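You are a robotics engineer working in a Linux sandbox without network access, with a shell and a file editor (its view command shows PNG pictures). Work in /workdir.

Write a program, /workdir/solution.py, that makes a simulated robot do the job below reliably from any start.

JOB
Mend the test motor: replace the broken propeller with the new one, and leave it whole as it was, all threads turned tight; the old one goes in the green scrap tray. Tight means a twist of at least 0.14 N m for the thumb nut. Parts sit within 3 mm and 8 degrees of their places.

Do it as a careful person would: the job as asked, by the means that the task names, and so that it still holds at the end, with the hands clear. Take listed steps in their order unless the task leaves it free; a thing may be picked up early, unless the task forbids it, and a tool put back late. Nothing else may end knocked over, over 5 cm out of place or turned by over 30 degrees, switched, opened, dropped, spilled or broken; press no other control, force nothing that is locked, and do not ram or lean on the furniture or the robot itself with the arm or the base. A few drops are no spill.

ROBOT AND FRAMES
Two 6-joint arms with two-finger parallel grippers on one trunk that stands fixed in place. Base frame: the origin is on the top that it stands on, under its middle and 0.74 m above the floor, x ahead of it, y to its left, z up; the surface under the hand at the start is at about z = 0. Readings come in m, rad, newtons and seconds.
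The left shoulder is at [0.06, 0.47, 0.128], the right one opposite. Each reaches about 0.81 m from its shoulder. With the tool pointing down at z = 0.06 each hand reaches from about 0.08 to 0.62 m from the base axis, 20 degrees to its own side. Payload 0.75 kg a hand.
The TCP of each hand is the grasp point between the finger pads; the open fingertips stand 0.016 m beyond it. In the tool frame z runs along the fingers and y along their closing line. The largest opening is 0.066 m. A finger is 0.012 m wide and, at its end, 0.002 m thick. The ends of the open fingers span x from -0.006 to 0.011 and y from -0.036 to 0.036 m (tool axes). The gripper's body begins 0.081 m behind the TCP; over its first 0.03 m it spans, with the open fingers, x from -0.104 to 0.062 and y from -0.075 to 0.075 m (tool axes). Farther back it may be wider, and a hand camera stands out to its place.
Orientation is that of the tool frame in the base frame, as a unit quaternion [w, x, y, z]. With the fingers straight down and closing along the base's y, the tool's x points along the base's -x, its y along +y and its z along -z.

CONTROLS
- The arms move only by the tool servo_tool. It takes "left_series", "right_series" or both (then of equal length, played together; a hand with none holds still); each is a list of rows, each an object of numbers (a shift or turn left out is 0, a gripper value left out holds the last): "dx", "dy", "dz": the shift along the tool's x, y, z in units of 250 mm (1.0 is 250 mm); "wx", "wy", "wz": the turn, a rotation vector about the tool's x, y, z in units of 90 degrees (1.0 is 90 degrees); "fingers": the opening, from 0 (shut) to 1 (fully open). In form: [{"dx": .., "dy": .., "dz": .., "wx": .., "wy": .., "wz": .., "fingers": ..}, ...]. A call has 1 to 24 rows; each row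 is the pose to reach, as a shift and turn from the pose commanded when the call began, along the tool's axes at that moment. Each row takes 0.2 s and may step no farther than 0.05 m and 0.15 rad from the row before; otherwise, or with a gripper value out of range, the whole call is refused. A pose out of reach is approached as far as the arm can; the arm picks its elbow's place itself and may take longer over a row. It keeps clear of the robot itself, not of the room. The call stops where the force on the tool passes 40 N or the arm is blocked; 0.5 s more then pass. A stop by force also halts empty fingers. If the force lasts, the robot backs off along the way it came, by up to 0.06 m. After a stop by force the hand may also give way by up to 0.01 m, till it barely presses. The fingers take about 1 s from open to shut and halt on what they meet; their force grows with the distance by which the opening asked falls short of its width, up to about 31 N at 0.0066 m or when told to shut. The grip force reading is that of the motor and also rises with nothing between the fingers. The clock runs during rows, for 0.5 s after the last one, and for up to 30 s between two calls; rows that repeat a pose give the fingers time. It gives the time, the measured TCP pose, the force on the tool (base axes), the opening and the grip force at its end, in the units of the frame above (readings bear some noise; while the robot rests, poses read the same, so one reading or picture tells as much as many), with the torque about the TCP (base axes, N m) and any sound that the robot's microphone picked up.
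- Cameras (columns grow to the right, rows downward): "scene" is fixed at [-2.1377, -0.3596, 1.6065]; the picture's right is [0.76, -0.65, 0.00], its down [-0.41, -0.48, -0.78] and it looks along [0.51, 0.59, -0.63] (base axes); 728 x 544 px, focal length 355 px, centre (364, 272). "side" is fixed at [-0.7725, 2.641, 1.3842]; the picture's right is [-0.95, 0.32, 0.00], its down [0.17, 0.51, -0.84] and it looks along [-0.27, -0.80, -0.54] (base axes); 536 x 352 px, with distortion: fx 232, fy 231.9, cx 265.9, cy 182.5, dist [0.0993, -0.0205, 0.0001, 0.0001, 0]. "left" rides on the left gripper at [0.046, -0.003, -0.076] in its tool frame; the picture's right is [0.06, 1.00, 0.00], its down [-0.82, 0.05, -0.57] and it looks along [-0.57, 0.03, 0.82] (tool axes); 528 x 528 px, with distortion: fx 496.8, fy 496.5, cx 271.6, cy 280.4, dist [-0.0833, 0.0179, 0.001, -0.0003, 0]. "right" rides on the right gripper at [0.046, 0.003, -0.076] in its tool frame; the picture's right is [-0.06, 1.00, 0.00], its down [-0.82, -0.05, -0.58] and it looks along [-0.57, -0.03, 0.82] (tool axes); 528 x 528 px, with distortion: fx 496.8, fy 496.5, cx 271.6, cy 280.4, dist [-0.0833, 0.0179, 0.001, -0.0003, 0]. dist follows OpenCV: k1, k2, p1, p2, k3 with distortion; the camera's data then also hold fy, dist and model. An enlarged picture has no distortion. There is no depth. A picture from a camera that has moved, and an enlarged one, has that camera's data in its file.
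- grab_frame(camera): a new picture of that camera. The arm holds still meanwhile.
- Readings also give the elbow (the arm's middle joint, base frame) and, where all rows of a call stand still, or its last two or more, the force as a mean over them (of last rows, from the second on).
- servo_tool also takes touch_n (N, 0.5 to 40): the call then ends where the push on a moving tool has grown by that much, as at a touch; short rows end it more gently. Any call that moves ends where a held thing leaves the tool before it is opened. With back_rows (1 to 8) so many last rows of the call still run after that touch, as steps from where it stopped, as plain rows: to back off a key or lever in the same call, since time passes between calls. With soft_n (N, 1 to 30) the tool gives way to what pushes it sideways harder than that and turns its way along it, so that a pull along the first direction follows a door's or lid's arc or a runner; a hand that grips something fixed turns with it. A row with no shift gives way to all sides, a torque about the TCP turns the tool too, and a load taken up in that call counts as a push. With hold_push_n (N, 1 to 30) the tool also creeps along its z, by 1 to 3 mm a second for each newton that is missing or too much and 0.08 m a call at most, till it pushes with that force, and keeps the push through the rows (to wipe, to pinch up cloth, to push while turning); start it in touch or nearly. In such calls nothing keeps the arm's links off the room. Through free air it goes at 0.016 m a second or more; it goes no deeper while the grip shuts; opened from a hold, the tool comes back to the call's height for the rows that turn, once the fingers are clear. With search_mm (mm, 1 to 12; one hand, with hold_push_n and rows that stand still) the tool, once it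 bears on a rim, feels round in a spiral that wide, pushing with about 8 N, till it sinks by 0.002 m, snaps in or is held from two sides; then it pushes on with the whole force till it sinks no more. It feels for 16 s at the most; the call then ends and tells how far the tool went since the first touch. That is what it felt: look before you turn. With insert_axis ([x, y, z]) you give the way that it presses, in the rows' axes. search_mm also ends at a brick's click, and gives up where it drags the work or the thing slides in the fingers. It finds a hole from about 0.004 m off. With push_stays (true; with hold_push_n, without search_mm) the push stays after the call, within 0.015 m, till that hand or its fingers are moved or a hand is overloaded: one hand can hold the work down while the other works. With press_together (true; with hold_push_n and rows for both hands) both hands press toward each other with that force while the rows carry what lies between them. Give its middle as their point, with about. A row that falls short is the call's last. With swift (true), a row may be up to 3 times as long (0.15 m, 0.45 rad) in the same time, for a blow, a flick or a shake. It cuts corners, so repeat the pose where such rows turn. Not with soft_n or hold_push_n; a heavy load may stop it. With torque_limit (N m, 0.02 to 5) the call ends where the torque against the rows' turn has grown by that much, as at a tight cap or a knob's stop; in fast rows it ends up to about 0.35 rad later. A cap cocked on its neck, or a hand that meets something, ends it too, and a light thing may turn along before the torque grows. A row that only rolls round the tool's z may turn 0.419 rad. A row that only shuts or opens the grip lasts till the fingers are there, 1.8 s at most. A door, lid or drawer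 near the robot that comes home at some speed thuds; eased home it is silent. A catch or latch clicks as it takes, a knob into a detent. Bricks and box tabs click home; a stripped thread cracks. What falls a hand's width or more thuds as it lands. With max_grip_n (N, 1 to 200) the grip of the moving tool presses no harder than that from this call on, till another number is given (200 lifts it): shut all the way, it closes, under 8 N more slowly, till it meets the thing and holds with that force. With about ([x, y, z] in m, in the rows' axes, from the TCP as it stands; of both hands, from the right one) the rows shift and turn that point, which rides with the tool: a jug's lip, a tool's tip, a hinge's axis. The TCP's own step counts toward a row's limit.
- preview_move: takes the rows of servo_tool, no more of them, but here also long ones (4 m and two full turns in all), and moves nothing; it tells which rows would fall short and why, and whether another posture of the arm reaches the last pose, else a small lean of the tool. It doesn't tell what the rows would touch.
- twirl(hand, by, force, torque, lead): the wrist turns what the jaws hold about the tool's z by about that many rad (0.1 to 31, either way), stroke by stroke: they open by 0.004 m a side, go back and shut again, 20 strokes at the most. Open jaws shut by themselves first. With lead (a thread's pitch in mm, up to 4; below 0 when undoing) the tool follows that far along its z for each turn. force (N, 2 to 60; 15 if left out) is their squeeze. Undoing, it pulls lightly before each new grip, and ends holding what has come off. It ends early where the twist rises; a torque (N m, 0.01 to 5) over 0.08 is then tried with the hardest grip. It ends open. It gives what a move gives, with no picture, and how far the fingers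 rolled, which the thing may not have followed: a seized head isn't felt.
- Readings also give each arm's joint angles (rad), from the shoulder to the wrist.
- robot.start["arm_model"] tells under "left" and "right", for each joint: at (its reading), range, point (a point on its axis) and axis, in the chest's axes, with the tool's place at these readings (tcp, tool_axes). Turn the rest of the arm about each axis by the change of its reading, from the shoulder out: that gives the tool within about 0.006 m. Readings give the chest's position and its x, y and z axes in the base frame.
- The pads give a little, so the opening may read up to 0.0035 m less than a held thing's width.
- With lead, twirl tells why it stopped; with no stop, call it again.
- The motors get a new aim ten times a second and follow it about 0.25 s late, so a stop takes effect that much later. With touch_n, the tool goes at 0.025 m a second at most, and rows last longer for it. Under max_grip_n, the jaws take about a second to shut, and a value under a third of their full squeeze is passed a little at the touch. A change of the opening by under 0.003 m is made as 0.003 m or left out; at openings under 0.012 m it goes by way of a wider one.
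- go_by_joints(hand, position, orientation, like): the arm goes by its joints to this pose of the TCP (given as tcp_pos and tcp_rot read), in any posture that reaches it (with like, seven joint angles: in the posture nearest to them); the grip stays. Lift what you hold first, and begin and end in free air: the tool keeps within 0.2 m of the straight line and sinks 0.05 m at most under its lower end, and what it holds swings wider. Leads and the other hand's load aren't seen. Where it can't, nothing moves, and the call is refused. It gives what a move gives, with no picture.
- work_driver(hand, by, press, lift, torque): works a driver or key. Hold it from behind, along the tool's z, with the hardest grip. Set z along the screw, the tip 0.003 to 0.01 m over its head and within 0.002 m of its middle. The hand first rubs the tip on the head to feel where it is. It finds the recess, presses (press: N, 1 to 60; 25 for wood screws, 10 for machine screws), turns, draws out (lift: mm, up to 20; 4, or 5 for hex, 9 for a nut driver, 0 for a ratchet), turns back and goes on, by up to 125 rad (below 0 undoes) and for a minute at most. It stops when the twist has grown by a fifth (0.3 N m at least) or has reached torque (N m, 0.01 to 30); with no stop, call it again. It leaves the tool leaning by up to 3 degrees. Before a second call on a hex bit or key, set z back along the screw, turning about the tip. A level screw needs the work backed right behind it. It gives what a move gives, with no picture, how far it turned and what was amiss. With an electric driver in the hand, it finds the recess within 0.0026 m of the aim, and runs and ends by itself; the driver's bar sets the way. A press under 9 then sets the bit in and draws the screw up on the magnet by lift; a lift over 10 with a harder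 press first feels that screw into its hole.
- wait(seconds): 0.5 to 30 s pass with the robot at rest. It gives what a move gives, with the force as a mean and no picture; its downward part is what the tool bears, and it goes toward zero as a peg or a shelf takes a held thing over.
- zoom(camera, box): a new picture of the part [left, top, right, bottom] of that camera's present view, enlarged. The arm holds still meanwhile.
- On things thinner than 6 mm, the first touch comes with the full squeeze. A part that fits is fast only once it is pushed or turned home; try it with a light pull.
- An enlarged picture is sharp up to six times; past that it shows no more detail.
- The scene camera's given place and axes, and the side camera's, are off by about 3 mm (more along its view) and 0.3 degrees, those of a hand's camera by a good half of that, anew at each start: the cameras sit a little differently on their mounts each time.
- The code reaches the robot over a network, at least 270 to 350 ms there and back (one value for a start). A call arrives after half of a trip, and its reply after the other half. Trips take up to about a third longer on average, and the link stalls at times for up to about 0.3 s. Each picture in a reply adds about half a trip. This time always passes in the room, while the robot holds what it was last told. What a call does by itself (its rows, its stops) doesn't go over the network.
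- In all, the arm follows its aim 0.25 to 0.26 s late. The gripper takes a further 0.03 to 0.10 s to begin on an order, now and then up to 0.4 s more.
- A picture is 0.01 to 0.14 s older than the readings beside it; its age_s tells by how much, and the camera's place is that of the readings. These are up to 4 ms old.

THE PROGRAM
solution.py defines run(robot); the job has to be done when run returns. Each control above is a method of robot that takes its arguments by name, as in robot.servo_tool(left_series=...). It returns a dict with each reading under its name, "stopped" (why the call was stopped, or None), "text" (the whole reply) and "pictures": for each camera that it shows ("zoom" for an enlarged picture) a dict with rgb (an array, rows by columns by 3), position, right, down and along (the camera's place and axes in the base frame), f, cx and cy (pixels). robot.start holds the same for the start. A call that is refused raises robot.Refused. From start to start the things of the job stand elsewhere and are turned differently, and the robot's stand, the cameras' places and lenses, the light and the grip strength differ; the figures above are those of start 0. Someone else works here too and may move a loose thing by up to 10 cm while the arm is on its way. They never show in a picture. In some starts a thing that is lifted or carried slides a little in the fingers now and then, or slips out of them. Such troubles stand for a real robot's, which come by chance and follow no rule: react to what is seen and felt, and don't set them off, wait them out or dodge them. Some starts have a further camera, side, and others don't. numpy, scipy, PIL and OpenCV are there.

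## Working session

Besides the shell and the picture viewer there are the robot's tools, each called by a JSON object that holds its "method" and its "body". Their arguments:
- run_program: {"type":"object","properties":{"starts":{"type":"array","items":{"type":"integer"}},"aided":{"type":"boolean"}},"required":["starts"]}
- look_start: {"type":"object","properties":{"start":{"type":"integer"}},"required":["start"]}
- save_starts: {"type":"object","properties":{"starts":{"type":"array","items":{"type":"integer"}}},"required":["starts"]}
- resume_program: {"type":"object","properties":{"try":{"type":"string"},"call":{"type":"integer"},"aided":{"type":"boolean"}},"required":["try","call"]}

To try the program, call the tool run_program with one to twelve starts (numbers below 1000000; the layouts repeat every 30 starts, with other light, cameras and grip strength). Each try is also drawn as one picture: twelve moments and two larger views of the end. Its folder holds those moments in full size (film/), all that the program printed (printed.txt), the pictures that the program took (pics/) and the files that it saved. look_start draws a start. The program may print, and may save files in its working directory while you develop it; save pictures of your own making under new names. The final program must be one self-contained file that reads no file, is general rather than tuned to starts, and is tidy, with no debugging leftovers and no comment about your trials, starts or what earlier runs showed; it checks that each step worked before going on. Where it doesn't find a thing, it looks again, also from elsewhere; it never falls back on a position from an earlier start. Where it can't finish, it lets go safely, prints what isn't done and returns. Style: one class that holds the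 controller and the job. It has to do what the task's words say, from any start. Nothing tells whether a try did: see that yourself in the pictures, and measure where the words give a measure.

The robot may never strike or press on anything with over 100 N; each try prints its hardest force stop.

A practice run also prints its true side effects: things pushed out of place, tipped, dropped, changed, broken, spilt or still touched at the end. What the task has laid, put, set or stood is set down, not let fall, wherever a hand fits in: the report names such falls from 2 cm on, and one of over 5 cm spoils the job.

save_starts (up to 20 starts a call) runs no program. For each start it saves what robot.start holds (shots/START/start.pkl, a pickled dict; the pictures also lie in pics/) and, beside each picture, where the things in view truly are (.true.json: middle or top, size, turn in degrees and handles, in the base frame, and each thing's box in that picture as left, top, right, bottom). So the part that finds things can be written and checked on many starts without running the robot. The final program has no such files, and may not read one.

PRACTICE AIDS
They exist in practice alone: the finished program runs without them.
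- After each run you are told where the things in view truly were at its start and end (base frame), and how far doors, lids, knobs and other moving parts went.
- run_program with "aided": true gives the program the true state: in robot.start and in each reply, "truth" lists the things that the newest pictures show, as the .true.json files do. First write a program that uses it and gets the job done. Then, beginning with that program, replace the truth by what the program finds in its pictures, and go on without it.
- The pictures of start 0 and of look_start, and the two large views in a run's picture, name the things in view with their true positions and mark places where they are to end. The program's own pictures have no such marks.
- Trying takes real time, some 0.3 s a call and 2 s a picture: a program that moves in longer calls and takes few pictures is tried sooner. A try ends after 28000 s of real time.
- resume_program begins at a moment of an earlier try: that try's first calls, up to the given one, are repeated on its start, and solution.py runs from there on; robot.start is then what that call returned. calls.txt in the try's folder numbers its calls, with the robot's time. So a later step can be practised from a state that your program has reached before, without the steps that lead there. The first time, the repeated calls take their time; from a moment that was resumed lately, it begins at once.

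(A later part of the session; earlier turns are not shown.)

```bash
cd /workdir; ls; cat runs/020_start0/printed.txt | cut -c1-220; cat x9.py; cat mk.sh
```

```text
an1.py
ba0.py
ba1.py
ba2.py
ba3.py
col.py
crop.py
e1.py
e2.py
e3.py
kin.py
lay.py
lib0.py
mk.sh
mont.py
off.py
pics
plot.py
runs
shots
showlog.py
solution.py
src
start0
t1.py
t2.py
t3.py
t4.py
tab.py
v
vis.py
x1.py
x2.py
x3.py
x4.py
x5.py
x6.py
x7.py
x8.py
x9.py
#32 [58] servo r2  p=[ -0.1   0.9 152.7] r=[-0.1 -0.3 -0.1] F=[6.8, 9.8, 1.7] Tz=-0.08 gap=48.0 gf=0.2 j7=0.901 
#33 look 0
   track 85 87 [ 0.24 -0.24  0.11 -0.01  0.23  0.27]
#34 [60] servo r2  p=[ -0.    0.5 152.5] r=[ 0.1 -0.3  0.2] F=[-0.1, 0.9, -1.0] Tz=-0.08 gap=25.9 gf=30.9 j7=0.901 
#35 look 1
   track 85 87 [-0.02 -0.08  0.09  0.01 -0.05 -0.03]
   TRUTH prop washer [0.39, -0.04, 0.129] yaw -90.0 tilt 0 [0.125, 0.132]
   TRUTH thumb nut [0.39, -0.04, 0.138] yaw -90.0 tilt 0 [0.132, 0.144]
   TRUTH broken propeller [0.39, -0.033, 0.119] yaw -90.0 tilt 0 [0.113, 0.125]
   TRUTH motor test stand [0.39, -0.04, 0.079] yaw -90.0 tilt 0 [0.0, 0.157]
   roll -0.015 j7 0.890 Tz -0.30 gap 25.9 [-0.1, 2.5, -0.1] []
   roll -0.015 j7 0.878 Tz -0.31 gap 25.9 [0.4, 2.5, -0.2] []
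   roll -0.015 j7 0.859 Tz -0.27 gap 25.9 [0.4, 2.2, -0.5] []
   roll -0.015 j7 0.850 Tz -0.28 gap 25.9 [0.8, 1.9, -1.3] []
   roll -0.015 j7 0.829 Tz -0.28 gap 25.9 [0.6, 2.0, -0.9] []
#41 look 2
   track 83 87 [ 0.11  0.11  0.02  0.    0.06 -0.02]
   TRUTH prop washer [0.39, -0.04, 0.129] yaw -90.0 tilt 0 [0.125, 0.132]
   TRUTH thumb nut [0.39, -0.04, 0.138] yaw -90.0 tilt 0 [0.132, 0.144]
   TRUTH broken propeller [0.39, -0.033, 0.119] yaw -90.0 tilt 0 [0.113, 0.125]
   TRUTH motor test stand [0.39, -0.04, 0.079] yaw -90.0 tilt 0 [0.0, 0.157]
   roll -0.015 j7 0.819 Tz -0.23 gap 25.9 [0.5, 1.9, -0.6] []
   roll -0.015 j7 0.798 Tz -0.20 gap 25.7 [-0.4, 2.6, 0.8] []
   roll -0.015 j7 0.782 Tz -0.22 gap 25.7 [-1.9, -0.4, -2.3] []
   roll -0.015 j7 0.770 Tz -0.18 gap 25.7 [-0.3, 1.3, -0.3] []
   roll -0.015 j7 0.757 Tz -0.18 gap 25.7 [0.4, 2.0, -0.5] []
#47 look 3
   track 83 89 [-0.05 -0.27 -0.18  0.02 -0.04  0.06]
   TRUTH prop washer [0.39, -0.04, 0.129] yaw -90.0 tilt 0 [0.125, 0.132]
   TRUTH thumb nut [0.39, -0.04, 0.138] yaw -90.0 tilt 0 [0.132, 0.144]
   TRUTH broken propeller [0.39, -0.033, 0.119] yaw -90.0 tilt 0 [0.113, 0.125]
   TRUTH motor test stand [0.39, -0.04, 0.079] yaw -90.0 tilt 0 [0.0, 0.157]
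   roll -0.015 j7 0.735 Tz -0.07 gap 25.2 [0.4, 0.4, -1.4] []
   roll -0.015 j7 0.716 Tz -0.02 gap 25.2 [-2.4, -0.4, -3.4] []
   roll -0.015 j7 0.707 Tz -0.12 gap 25.2 [4.1, 8.3, 0.2] []
   roll -0.015 j7 0.689 Tz -0.12 gap 25.0 [1.9, 4.8, -3.4] []
   roll -0.015 j7 0.677 Tz -0.13 gap 25.0 [2.4, 3.5, -3.2] []
#53 look 4
   track 84 88 [ 0.15  0.37 -0.    0.01 -0.05 -0.08]
   TRUTH prop washer [0.39, -0.04, 0.129] yaw -90.0 tilt 0 [0.125, 0.132]
   TRUTH thumb nut [0.39, -0.04, 0.138] yaw -90.0 tilt 0 [0.132, 0.144]
   TRUTH broken propeller [0.39, -0.033, 0.119] yaw -90.0 tilt 0 [0.113, 0.125]
   TRUTH motor test stand [0.39, -0.04, 0.079] yaw -90.0 tilt 0 [0.0, 0.157]
   roll -0.015 j7 0.661 Tz -0.14 gap 25.0 [6.3, 10.7, 0.6] []
   roll -0.015 j7 0.644 Tz -0.22 gap 24.7 [0.4, 2.5, 0.4] []
   roll -0.015 j7 0.632 Tz -0.20 gap 24.7 [-5.2, -5.8, -5.6] []
   roll -0.015 j7 0.621 Tz -0.23 gap 24.7 [-4.3, -2.7, -3.4] []
   roll -0.015 j7 0.607 Tz -0.28 gap 24.7 [-3.1, -2.1, -3.8] []
#59 look 5
   track 82 85 [-0.35 -0.22 -0.12  0.02 -0.   -0.01]
   TRUTH prop washer [0.39, -0.04, 0.129] yaw -90.0 tilt 0 [0.125, 0.132]
   TRUTH thumb nut [0.39, -0.04, 0.138] yaw -90.0 tilt 0 [0.132, 0.144]
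   TRUTH broken propeller [0.39, -0.033, 0.119] yaw -90.0 tilt 0 [0.113, 0.125]
   TRUTH motor test stand [0.39, -0.04, 0.079] yaw -90.0 tilt 0 [0.0, 0.157]
   roll -0.300 j7 0.302 Tz -0.22 gap 24.7 [-0.9, -0.4, -0.8] []
#61 look 6
   track 68 73 [-0.64  0.34 -0.08  0.05 -0.19 -0.1 ]
   TRUTH prop washer [0.39, -0.04, 0.129] yaw -90.0 tilt 0 [0.125, 0.132]
   TRUTH thumb nut [0.39, -0.04, 0.138] yaw -74.0 tilt 0 [0.132, 0.145]
   TRUTH broken propeller [0.39, -0.033, 0.119] yaw -90.0 tilt 0 [0.113, 0.125]
   TRUTH motor test stand [0.39, -0.04, 0.079] yaw -90.0 tilt 0 [0.0, 0.157]
   roll 0.200 j7 0.475 Tz 0.31 gap 24.7 [2.7, 3.7, -0.3] []
   roll 0.025 j7 0.499 Tz 0.30 gap 24.7 [5.7, 7.9, 2.2] []
   roll 0.025 j7 0.527 Tz 0.28 gap 24.7 [-1.4, -0.8, -0.5] []
   roll 0.025 j7 0.550 Tz 0.31 gap 24.7 [4.3, 5.4, 0.8] []
   roll 0.025 j7 0.571 Tz 0.32 gap 24.7 [4.1, 7.7, 0.0] []
   roll 0.025 j7 0.602 Tz 0.33 gap 24.7 [4.0, 6.6, 0.5] []
#68 look 7
   track 83 86 [ 0.68 -0.29  0.3  -0.05  0.2   0.23]
   TRUTH prop washer [0.39, -0.04, 0.129] yaw -90.0 tilt 0 [0.125, 0.132]
   TRUTH thumb nut [0.39, -0.04, 0.138] yaw -89.0 tilt 0 [0.132, 0.144]
   TRUTH broken propeller [0.39, -0.034, 0.119] yaw -90.0 tilt 0 [0.113, 0.125]
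   TRUTH motor test stand [0.39, -0.04, 0.079] yaw -90.0 tilt 0 [0.0, 0.157]
   roll 0.025 j7 0.623 Tz 0.32 gap 24.7 [4.2, 6.7, -0.8] []
   roll 0.025 j7 0.651 Tz 0.40 gap 24.7 [3.8, 6.2, 0.1] []
   roll 0.025 j7 0.670 Tz 0.43 gap 24.7 [3.6, 6.0, -0.6] []
   roll 0.025 j7 0.698 Tz 0.46 gap 24.7 [4.6, 6.3, -0.2] []
   roll 0.025 j7 0.724 Tz 0.39 gap 25.0 [5.7, 6.3, 0.0] []
#74 look 8
   track 87 92 [ 0.04 -0.06  0.03 -0.01 -0.01  0.1 ]
   TRUTH prop washer [0.39, -0.04, 0.129] yaw -90.0 tilt 0 [0.125, 0.132]
   TRUTH thumb nut [0.39, -0.04, 0.138] yaw -90.0 tilt 0 [0.132, 0.144]
   TRUTH broken propeller [0.39, -0.034, 0.119] yaw -90.0 tilt 0 [0.113, 0.125]
   TRUTH motor test stand [0.39, -0.04, 0.079] yaw -90.0 tilt 0 [0.0, 0.157]
   roll 0.025 j7 0.747 Tz 0.43 gap 25.0 [0.0, 1.4, -0.7] []
   roll 0.025 j7 0.775 Tz 0.38 gap 25.2 [0.0, 1.3, -0.1] []
   roll 0.025 j7 0.805 Tz 0.32 gap 25.2 [-6.3, -8.5, -4.4] []
   roll 0.025 j7 0.831 Tz 0.14 gap 25.0 [0.0, 2.5, -0.3] []
   roll 0.025 j7 0.857 Tz 0.10 gap 25.0 [-2.1, 0.0, -0.3] []
#80 look 9
   track 90 94 [-0.26  0.06 -0.13 -0.03 -0.13  0.01]
   TRUTH prop washer [0.39, -0.04, 0.129] yaw -90.0 tilt 0 [0.125, 0.132]
   TRUTH thumb nut [0.39, -0.04, 0.138] yaw -90.0 tilt 0 [0.132, 0.144]
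   TRUTH broken propeller [0.39, -0.034, 0.119] yaw -90.0 tilt 0 [0.113, 0.125]
   TRUTH motor test stand [0.39, -0.04, 0.079] yaw -90.0 tilt 0 [0.0, 0.157]
   roll 0.025 j7 0.880 Tz 0.21 gap 24.7 [-3.1, -0.2, -0.4] []
   roll 0.025 j7 0.899 Tz 0.23 gap 24.7 [-1.7, -1.2, -0.5] []
   roll 0.025 j7 0.932 Tz 0.08 gap 23.8 [-4.4, -2.7, -0.1] []
   roll 0.025 j7 0.953 Tz 0.12 gap 23.5 [3.3, 6.3, 2.4] []
   roll 0.025 j7 0.984 Tz 0.13 gap 23.3 [-5.4, -2.9, -0.6] []
#86 look 10
   track 91 95 [ 0.43  0.05  0.22 -0.03  0.2  -0.1 ]
   TRUTH prop washer [0.39, -0.04, 0.129] yaw -90.0 tilt 0 [0.125, 0.132]
   TRUTH thumb nut [0.39, -0.04, 0.138] yaw -90.0 tilt 0 [0.132, 0.144]
   TRUTH broken propeller [0.39, -0.034, 0.119] yaw -90.0 tilt 0 [0.113, 0.125]
   TRUTH motor test stand [0.39, -0.04, 0.079] yaw -90.0 tilt 0 [0.0, 0.157]
   roll 0.025 j7 1.005 Tz 0.21 gap 23.0 [2.1, 7.4, 3.1] []
   roll 0.025 j7 1.031 Tz 0.23 gap 22.8 [-1.1, 3.6, 1.2] []
   roll 0.025 j7 1.058 Tz 0.27 gap 22.8 [-1.4, 2.9, -0.1] []
   roll 0.025 j7 1.075 Tz 0.28 gap 22.8 [-1.7, 2.5, 0.1] []
   roll 0.025 j7 1.108 Tz 0.18 gap 21.8 [-4.7, -3.8, -0.5] []
#92 look 11
   track 92 95 [ 0.05 -0.33 -0.08  0.03  0.08 -0.02]
   TRUTH prop washer [0.39, -0.04, 0.129] yaw -90.0 tilt 0 [0.125, 0.132]
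   TRUTH thumb nut [0.39, -0.04, 0.138] yaw -90.0 tilt 0 [0.132, 0.144]
   TRUTH broken propeller [0.39, -0.034, 0.119] yaw -90.0 tilt 0 [0.113, 0.125]
   TRUTH motor test stand [0.39, -0.04, 0.079] yaw -90.0 tilt 0 [0.0, 0.157]
   roll 0.025 j7 1.145 Tz -0.16 gap 15.1 [-3.2, 2.8, -2.1] []
   roll 0.025 j7 1.164 Tz -0.15 gap 14.9 [-3.7, 1.0, -1.9] []
   roll 0.025 j7 1.192 Tz -0.17 gap 14.4 [-4.4, 1.2, -2.0] []
   roll 0.025 j7 1.192 Tz -0.01 gap 0.0 [-2.3, -2.2, -0.9] ['stopped in row 1 (right hand): the held thing left the tool; the commanded pose is now the measured one']
   roll 0.025 j7 1.213 Tz 0.08 gap 0.0 [-0.4, -0.6, 0.3] []
#98 look 12
   track 83 95 [-1.89 -0.36 -0.51  0.06 -0.62  0.38]
   TRUTH broken propeller [0.391, -0.033, 0.119] yaw -90.0 tilt 0 [0.113, 0.125]
   TRUTH motor test stand [0.39, -0.04, 0.079] yaw -90.0 tilt 0 [0.0, 0.157]
   roll 0.025 j7 1.234 Tz 0.06 gap 0.0 [1.8, 3.2, 2.8] []
   roll 0.025 j7 1.260 Tz 0.07 gap 0.0 [-1.2, -3.3, -1.7] []
   roll 0.025 j7 1.292 Tz 0.08 gap 0.0 [3.1, 4.1, 3.0] []
   roll 0.025 j7 1.311 Tz 0.08 gap 0.0 [0.6, 1.4, 0.6] []
   roll 0.025 j7 1.333 Tz 0.09 gap 0.0 [-0.5, -2.3, 0.0] []
#104 look 13
   track 76 87 [ 0.09 -0.1   0.33 -0.02 -0.04 -0.01]
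   TRUTH thumb nut [0.39, -0.04, 0.138] yaw -90.0 tilt 0 [0.132, 0.144]
   TRUTH broken propeller [0.391, -0.033, 0.119] yaw -90.0 tilt 0 [0.113, 0.125]
   TRUTH motor test stand [0.39, -0.04, 0.079] yaw -90.0 tilt 0 [0.0, 0.157]
   roll 0.025 j7 1.367 Tz 0.05 gap 0.0 [-4.4, -4.7, -2.8] []
   roll 0.025 j7 1.384 Tz 0.07 gap 0.0 [-3.8, -4.8, -1.9] []
   roll 0.025 j7 1.414 Tz 0.08 gap 0.0 [3.9, 4.4, 1.3] []
   roll 0.025 j7 1.433 Tz 0.06 gap 0.0 [-4.3, -6.8, -2.3] []
   roll 0.025 j7 1.464 Tz 0.08 gap 0.0 [-1.7, -2.5, -0.9] []
#110 look 14
   track 65 77 [-0.46 -0.13 -0.41 -0.03 -0.01  0.04]
   TRUTH thumb nut [0.39, -0.04, 0.138] yaw -90.0 tilt 0 [0.132, 0.144]
   TRUTH broken propeller [0.391, -0.033, 0.119] yaw -90.0 tilt 0 [0.113, 0.125]
   TRUTH motor test stand [0.39, -0.04, 0.079] yaw -90.0 tilt 0 [0.0, 0.157]
def experiment(robot):
    j=Dev.load(robot,'/workdir/runs/019_start0/log.pkl',9); h='right'; S=j.stand
    j.settle(h,(S+[0,0,0.1525],DOWN)); j.watch(); j.set_gap(h,0); j.watch(); j.truth('stand','nut','washer','broken')
    def roll(a,n=2):
        r=j.robot.servo_tool(right_series=[dict(wz=a/(np.pi/2))]*n); j.now.update(r); j.ncall+=1
        print('   roll %.3f j7 %.3f Tz %.2f gap %.1f'%(a,j.read_joints(h)[5],r['right_torque'][2],j.gap(h)*1000),r['right_contact_force'],r['text'].split('chest axes')[-1].strip().split('\n')[1:])
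    for k in range(4):
        for i in range(5): roll(-0.015,3)
        j.watch(); j.truth('stand','nut','washer','broken')
    roll(-0.3,3); j.watch(); j.truth('stand','nut','washer','broken')
    roll(0.2,3)
    for k in range(8):
        for i in range(5): roll(0.025,3)
        j.watch(); j.truth('stand','nut','washer','broken')
#!/bin/bash
cat src/[0-7]*.py src/90_dev.py "$@" > solution.py
```

```bash
cd /workdir; cat src/00_head.py src/10_arm.py
```

```text
"""Replace the broken propeller of the test motor.

The stack on the shaft is, from below: drive plate, propeller, washer, thumb
nut, spinner cone. The right hand takes it apart and builds it up again; the
left hand carries the old propeller to the scrap tray.

The arms' readings are off by millimetres and degrees, so every fine step is
guided by the hand's camera: an edge model of the test stand gives the hand's
true pose, and edge models of the parts give their places on the bench and in
the fingers. A pose is a pair (position, rotation matrix). Positions are in the
base frame, anchored at the stand.
"""
import cv2
import numpy as np
from scipy.spatial.transform import Rotation

UP = np.array([0.0, 0.0, 1.0])
DOWN = np.diag([-1.0, 1.0, -1.0])           # fingers down, closing along y
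JOINTS = [0, 1, 3, 4, 5, 6]                 # the six live joints of the readings
PLAY = np.array([4.5, 11, 2.5, 2.3, 1, 5]) * 1e-3   # rad by which friction makes a joint trail
UPPER_ARM, WALL = 0.3, 0.55                 # a wall runs this far to the right of the test stand
FULL_GAP = 0.066
TIP = 0.016                                 # fingertips beyond the TCP

# The camera on the right hand (the left one is its mirror image) and the
# outline of the open fingers, in the tool frame.
CAMERA_AT = np.array([0.0464, 0.0028, -0.0755])
CAMERA_AXES = np.array([[-0.0598, 0.9982, 0.0], [-0.8167, -0.0489, -0.575], [-0.5739, -0.0344, 0.8182]])
FINGER_LINES = np.array([
    [8.5, -32.8, 16, -2.0, -32.8, 16], [-1.4, -33, 16, -7.7, -33, -20], [8.65, -35, 16, 11.1, -50, -4],
    [8.5, 32.5, 16, -2.0, 32.5, 16], [-2.1, 33, 16, -7.8, 33, -20], [8.65, 35, 16, 10.95, 50, -4],
]).reshape(6, 2, 3) * 1e-3

# The stand, about the foot of its shaft: (half x, half y, bottom, top, bevel).
BASE = (0.0552, 0.0703, 0.0017, 0.018, 0.0025)
FLANGE = (0.028, 0.028, 0.0603, 0.0639, 0.0008)
BELL_R, BELL_LOW, BELL_HIGH = 0.021, 0.0722, 0.096
PLATE_R, PLATE_LOW, PLATE_HIGH = 0.0211, 0.108, 0.113
SHAFT_R, SHAFT_TOP = 0.004, 0.157
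CONE_SEAT = 0.129
CONE_Z = np.array([0, 6, 11, 17, 23, 29, 35, 40, 45, 48, 51]) * 1e-3
CONE_R = np.array([21, 21.05, 21, 20.7, 19.9, 18.2, 15.8, 13.3, 10, 7.3, 3.8]) * 1e-3

GREY, ORANGE, RED, BLUE, YELLOW = range(5)  # channels in which edges are sought

# The parts. A part's frame stands in the middle of its foot; a propeller's blades lie along its x.
RADIUS = {"cone": 0.021, "nut": 0.0132, "washer": 0.0129, "old": 0.0119, "new": 0.0119}
HEIGHT = {"cone": 0.052, "nut": 0.012, "washer": 0.007, "old": 0.012, "new": 0.012}
SEAT = {"cone": CONE_SEAT, "nut": 0.132, "washer": 0.125, "old": PLATE_HIGH, "new": PLATE_HIGH}
CHANNEL = {"cone": RED, "nut": YELLOW, "washer": BLUE, "old": ORANGE, "new": ORANGE}
TITLE = {"cone": "spinner cone", "nut": "thumb nut", "washer": "washer",
         "old": "broken propeller", "new": "new propeller"}
PROPELLERS = ("old", "new")
BORE_R, BLADE, NECK = 0.0044, 0.115, 0.003
PEG_LEVEL = 0.024                           # the new propeller's foot on its block
TRAY = np.array([0.28, 0.11, 0.035])

GRIP = (np.array([0.0025, 0, 0.0182]), DOWN)    # a part in the fingers: the tips end just above its foot
CARRY = 0.19                                # TCP height at which a held part clears the shaft
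PITCH, THREAD = 0.00125, 0.008              # of the nut: its lead, and its way from loose to home
SWEEP = 2.8                                 # the wrist rolls this far to either side

# The map of the bench: the x and y of its cells.
CELL = 0.0015
BENCH = np.stack(np.meshgrid(np.arange(0.03, 0.62, CELL), np.arange(-0.62, 0.5, CELL), indexing="ij"), -1)


def turn(vector):
    return Rotation.from_rotvec(vector).as_matrix()


def turn_of(matrix):
    return Rotation.from_matrix(matrix).as_rotvec()


def unit(v):
    return v / (np.linalg.norm(v, axis=-1, keepdims=True) + 1e-12)


def square_up(matrix):
    u, _, vt = np.linalg.svd(np.asarray(matrix, float))
    return u @ vt


def upright(yaw):
    """Fingers straight down, turned by yaw about the vertical."""
    return turn(UP * yaw) @ DOWN


def yaw_of(axes):
    """The hand's turn about the vertical, in the range through which its wrist rolls."""
    return (np.arctan2(-axes[0, 1], axes[1, 1]) + 2.3) % (2 * np.pi) - 2.3


def raised(pose, by):
    return pose[0] + UP * by, pose[1]


def chain(a, b):
    return a[0] + a[1] @ b[0], a[1] @ b[1]


def invert(a):
    return -a[1].T @ a[0], a[1].T


def nudge(pose, step, pivot):
    """The pose shifted by step[:3] and turned by step[3:] about the pivot."""
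    r = turn(step[3:])
    return r @ (pose[0] - pivot) + pivot + step[:3], r @ pose[1]


def gap_between(a, b):
    """The shift and turn that lead from pose a to pose b."""
    return np.r_[b[0] - a[0], turn_of(b[1] @ a[1].T)]


def ring(radius, z, n=24):
    a = np.arange(n) * 2 * np.pi / n
    return np.c_[radius * np.cos(a), radius * np.sin(a), np.full(n, z)]


def corners(hx, hy, low, high):
    return np.array([[a * hx, b * hy, z] for a in (-1, 1) for b in (-1, 1) for z in (low, high)])


class MotorRepair:
    """The controller of both arms and the job itself."""

    def __init__(self, robot):
        self.robot = robot
        self.now = dict(robot.start)
        self.chest = np.array(self.now["chest position"], float)
        self.model = self.now["arm_model"]
        self.play, self.given_mount, self.mount = {}, {}, {}
        self.error, self.doubt, self.rest = {}, {}, {}
        for hand, side in (("right", 1), ("left", -1)):
            self.play[hand] = np.zeros(6)
            self.given_mount[hand] = chain(invert(self.read_pose(hand)),
                                           self.camera_pose(self.now["pictures"][hand]))
            axes = CAMERA_AXES * np.outer([side, 1, 1], [1, side, 1])
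            self.mount[hand] = (CAMERA_AT * [1, side, 1], square_up(axes.T))
            # The error of the readings: six joint offsets and a shift, and what these leave over.
            self.error[hand] = np.zeros(9)
            self.doubt[hand] = np.diag([0.01, 0.01, 0.012, 0.04, 0.04, 0.04, 0.004, 0.004, 0.004]) ** 2
            self.rest[hand] = np.zeros(6)
        self.stand = None
        self.on_shaft = ["old", "washer", "nut", "cone"]
        self.held = {"right": None, "left": None}   # the part in each hand
        self.grip = {}                              # its pose in the tool frame
        self.place = {}                             # where each loose thing was last
        self.taken = np.zeros(BENCH.shape[:2], bool)
        self.calibrated = set()

    # ------------------------------------------------------------------ kinematics

    def forward(self, hand, q):
        """The TCP's pose at these joint angles, and its Jacobian."""
        m = self.model[hand]
        rot, shift, axes, points = np.eye(3), self.chest, [], []
        for angle, j in zip(q, JOINTS):
            axis, point = unit(np.array(m["axis"][j])), np.array(m["point"][j])
            axes.append(rot @ axis)
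            points.append(rot @ point + shift)
            step = cv2.Rodrigues(axis * (angle - m["at"][j]))[0]
            shift, rot = shift + rot @ (point - step @ point), rot @ step
        tcp = rot @ m["tcp"] + shift
        jacobian = np.vstack([np.cross(axes, tcp - np.array(points)).T, np.array(axes).T])
        return (tcp, rot @ square_up(np.array(m["tool_axes"]).T)), jacobian

    def inverse(self, hand, pose, q):
        """The joint angles near q that give the pose, and whether they are well within reach."""
        weight = np.array([1, 1, 1, 0.2, 0.2, 0.2])
        limits = np.array(self.model[hand]["range"])[JOINTS] + [0.03, -0.03]
        limits[0, 1], limits[2, 0] = 1.31, 0.2      # clear of the mast, and the elbow not quite straight
        for _ in range(30):
            reached, jacobian = self.forward(hand, q)
            miss = gap_between(reached, pose) * weight
            if np.linalg.norm(miss) < 2e-5:
                return q, True
            jacobian = jacobian * weight[:, None]
            step = np.linalg.solve(jacobian.T @ jacobian + 1e-6 * np.eye(6), jacobian.T @ miss)
            q = np.clip(q + step / max(1, np.abs(step).max() / 0.3), *limits.T)
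        return q, False

    def read_joints(self, hand):
        return np.array(self.now[hand + "_joint angles"], float)[JOINTS]

    def read_pose(self, hand):
        """The pose as read; the joints give its turn more finely than the quaternion does."""
        return np.array(self.now[hand + "_tcp_pos"], float), self.forward(hand, self.read_joints(hand))[0][1]

    def joints(self, hand):
        return self.inverse(hand, self.read_pose(hand), self.read_joints(hand))[0]

    def gap(self, hand):
        return self.now[hand + "_finger_gap"]

    def error_basis(self, hand, q):
        return np.c_[self.forward(hand, q)[1], np.eye(6)[:, :3]]

    def corrected(self, hand, pose, q):
        """Where the hand truly is when it reads this pose."""
        return nudge(pose, self.error_basis(hand, q) @ self.error[hand] + self.rest[hand], pose[0])

    def pose(self, hand):
        return self.corrected(hand, self.read_pose(hand), self.read_joints(hand))

    def learn_error(self, hand, read, true):
        """Take in one measurement of the true pose (a Kalman step)."""
        basis, seen = self.error_basis(hand, self.read_joints(hand)), gap_between(read, true)
        noise = np.diag([0.0015] * 3 + [0.006] * 3) ** 2
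        doubt = self.doubt[hand]
        gain = doubt @ basis.T @ np.linalg.inv(basis @ doubt @ basis.T + noise)
        self.error[hand] = self.error[hand] + gain @ (seen - basis @ self.error[hand])
        self.doubt[hand] = doubt - gain @ basis @ doubt + np.diag([0.001] * 6 + [0.0005] * 3) ** 2
        self.rest[hand] = seen - basis @ self.error[hand]

    def joints_for(self, hand, pose, q):
        """The joint readings at which the hand truly has this pose, and whether it is within reach."""
        for _ in range(2):
            error = self.error_basis(hand, q) @ self.error[hand] + self.rest[hand]
            q, fine = self.inverse(hand, nudge(pose, -error, pose[0]), q)
        elbow = self.model[hand]["point"][1][1] + UPPER_ARM * np.sin(q[0]) * np.sin(q[1])
        return q, fine and (self.stand is None or elbow > self.stand[1] - WALL + 0.045)

    def reaches(self, hand, pose):
        return self.joints_for(hand, pose, self.read_joints(hand))[1]

    # ---------------------------------------------------------------------- motion

    def call(self, name, **arguments):
        reply = getattr(self.robot, name)(**arguments)
        self.now.update(reply)
        return reply

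    @staticmethod
    def row(pose):
        shift, spin = pose[0] / 0.25, turn_of(pose[1]) / (np.pi / 2)
        return dict(zip(("dx", "dy", "dz", "wx", "wy", "wz"), map(float, np.r_[shift, spin])))

    def follow(self, hand, path, gap=None, **options):
        """Run through joint angles, leading each joint by the play that its friction takes up."""
        q, play = self.joints(hand), self.play[hand]
        begin, rows = invert(self.forward(hand, q + play)[0]), []
        for goal in path:
            share = np.clip(np.abs(goal - q) / (0.15 * PLAY) - 0.4, 0, 1)
            play, q = play + (np.sign(goal - q) * PLAY - play) * share, goal
            rows.append(self.row(chain(begin, self.forward(hand, q + play)[0])))
        if gap is not None:
            rows = [dict(row, fingers=float(np.clip(gap / FULL_GAP, 0, 1))) for row in rows]
        stopped = self.call("servo_tool", **{hand + "_series": rows}, **options)["stopped"]
        self.play[hand] = np.zeros(6) if stopped else play
        return stopped

    def line(self, hand, poses, speed):
        """Joint angles, one set a row, along straight lines through the true poses."""
        q, here, path = self.joints(hand), self.pose(hand), []
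        for there in poses:
            step = gap_between(here, there)
            count = int(max(np.linalg.norm(step[:3]) / (0.2 * speed), np.linalg.norm(step[3:]) / 0.12)) + 1
            for k in range(1, count + 1):
                q, fine = self.joints_for(hand, nudge(here, step * k / count, here[0]), q)
                path.append(q)
            if not fine:
                raise RuntimeError(f"the {hand} hand cannot reach {np.round(there[0], 3)}")
            here = there
        return path

    def move(self, hand, *poses, speed=0.14, gap=None):
        """Go through free air."""
        path = self.line(hand, poses, speed)
        for first in range(0, len(path), 24):
            if self.follow(hand, path[first:first + 24], gap):
                raise RuntimeError(f"the {hand} hand met something on its way")
        if np.linalg.norm(self.pose(hand)[0] - poses[-1][0]) > 0.016:
            raise RuntimeError(f"the {hand} hand fell short of {np.round(poses[-1][0], 3)}")

    def highest(self, hand, place, axes):
        """The pose at this place, or as little below it as is within reach and clear of the stand; else None."""
        near = self.stand is not None and np.hypot(*(place - self.stand)[:2]) < 0.145
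        for z in np.arange(place[2], CARRY - 0.012 if near else 0.1, -0.005):
            if self.reaches(hand, (np.r_[place[:2], z], axes)):
                return np.r_[place[:2], z], axes
        return None

    def travel(self, hand, goal, gap=None):
        """Go to a pose by way of the carrying height."""
        here, ways = self.pose(hand), []
        for share in np.linspace(0, 1, 5):
            place = here[0] + (goal[0] - here[0]) * share
            yaw = yaw_of(here[1]) + (yaw_of(goal[1]) - yaw_of(here[1])) * share
            ways.append(self.highest(hand, np.r_[place[:2], max(place[2], CARRY)], upright(yaw)))
        self.move(hand, *filter(None, ways), goal, gap=gap)

    def settle(self, hand, pose, sideways=0.001, upward=0.0015, tries=8):
        """Work the hand up to a pose close by. Elbow and wrist do the fine part: they have little friction."""
        for attempt in range(tries + 1):
            miss = gap_between(self.pose(hand), pose)
            tilted = np.hypot(*miss[3:5]) > 0.022
            if np.hypot(*miss[:2]) < sideways and abs(miss[2]) < upward and abs(miss[5]) < 0.02 and not tilted:
                return True
            if attempt == tries:
                return False
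            if tilted or np.hypot(*miss[:2]) > 0.004 or abs(miss[2]) > 0.008:
                path = self.line(hand, [pose], 0.05)
            else:
                q = self.joints(hand)
                q[2:] += 0.7 * np.linalg.solve(self.forward(hand, q)[1][[0, 1, 2, 5], 2:], miss[[0, 1, 2, 5]])
                path = [q]
            self.follow(hand, path + path[-1:])

    def shift(self, hand, steps, **options):
        """Rows along the base's axes from the pose commanded last, for moves in touch."""
        axes = self.pose(hand)[1]
        rows = [self.row((axes.T @ step, np.eye(3))) for step in steps]
        before = self.joints(hand)
        reply = self.call("servo_tool", **{hand + "_series": rows}, **options)
        moved = self.joints(hand) - before
        self.play[hand] = np.where(np.abs(moved) > 0.004, np.sign(moved) * PLAY, self.play[hand])
        if reply["stopped"]:
            self.play[hand] = np.zeros(6)
        return reply["stopped"]

    def set_gap(self, hand, gap, **options):
        row = {"fingers": float(np.clip(gap / FULL_GAP, 0, 1))}
        self.call("servo_tool", **{hand + "_series": [row, row]}, **options)
        return self.gap(hand)
```

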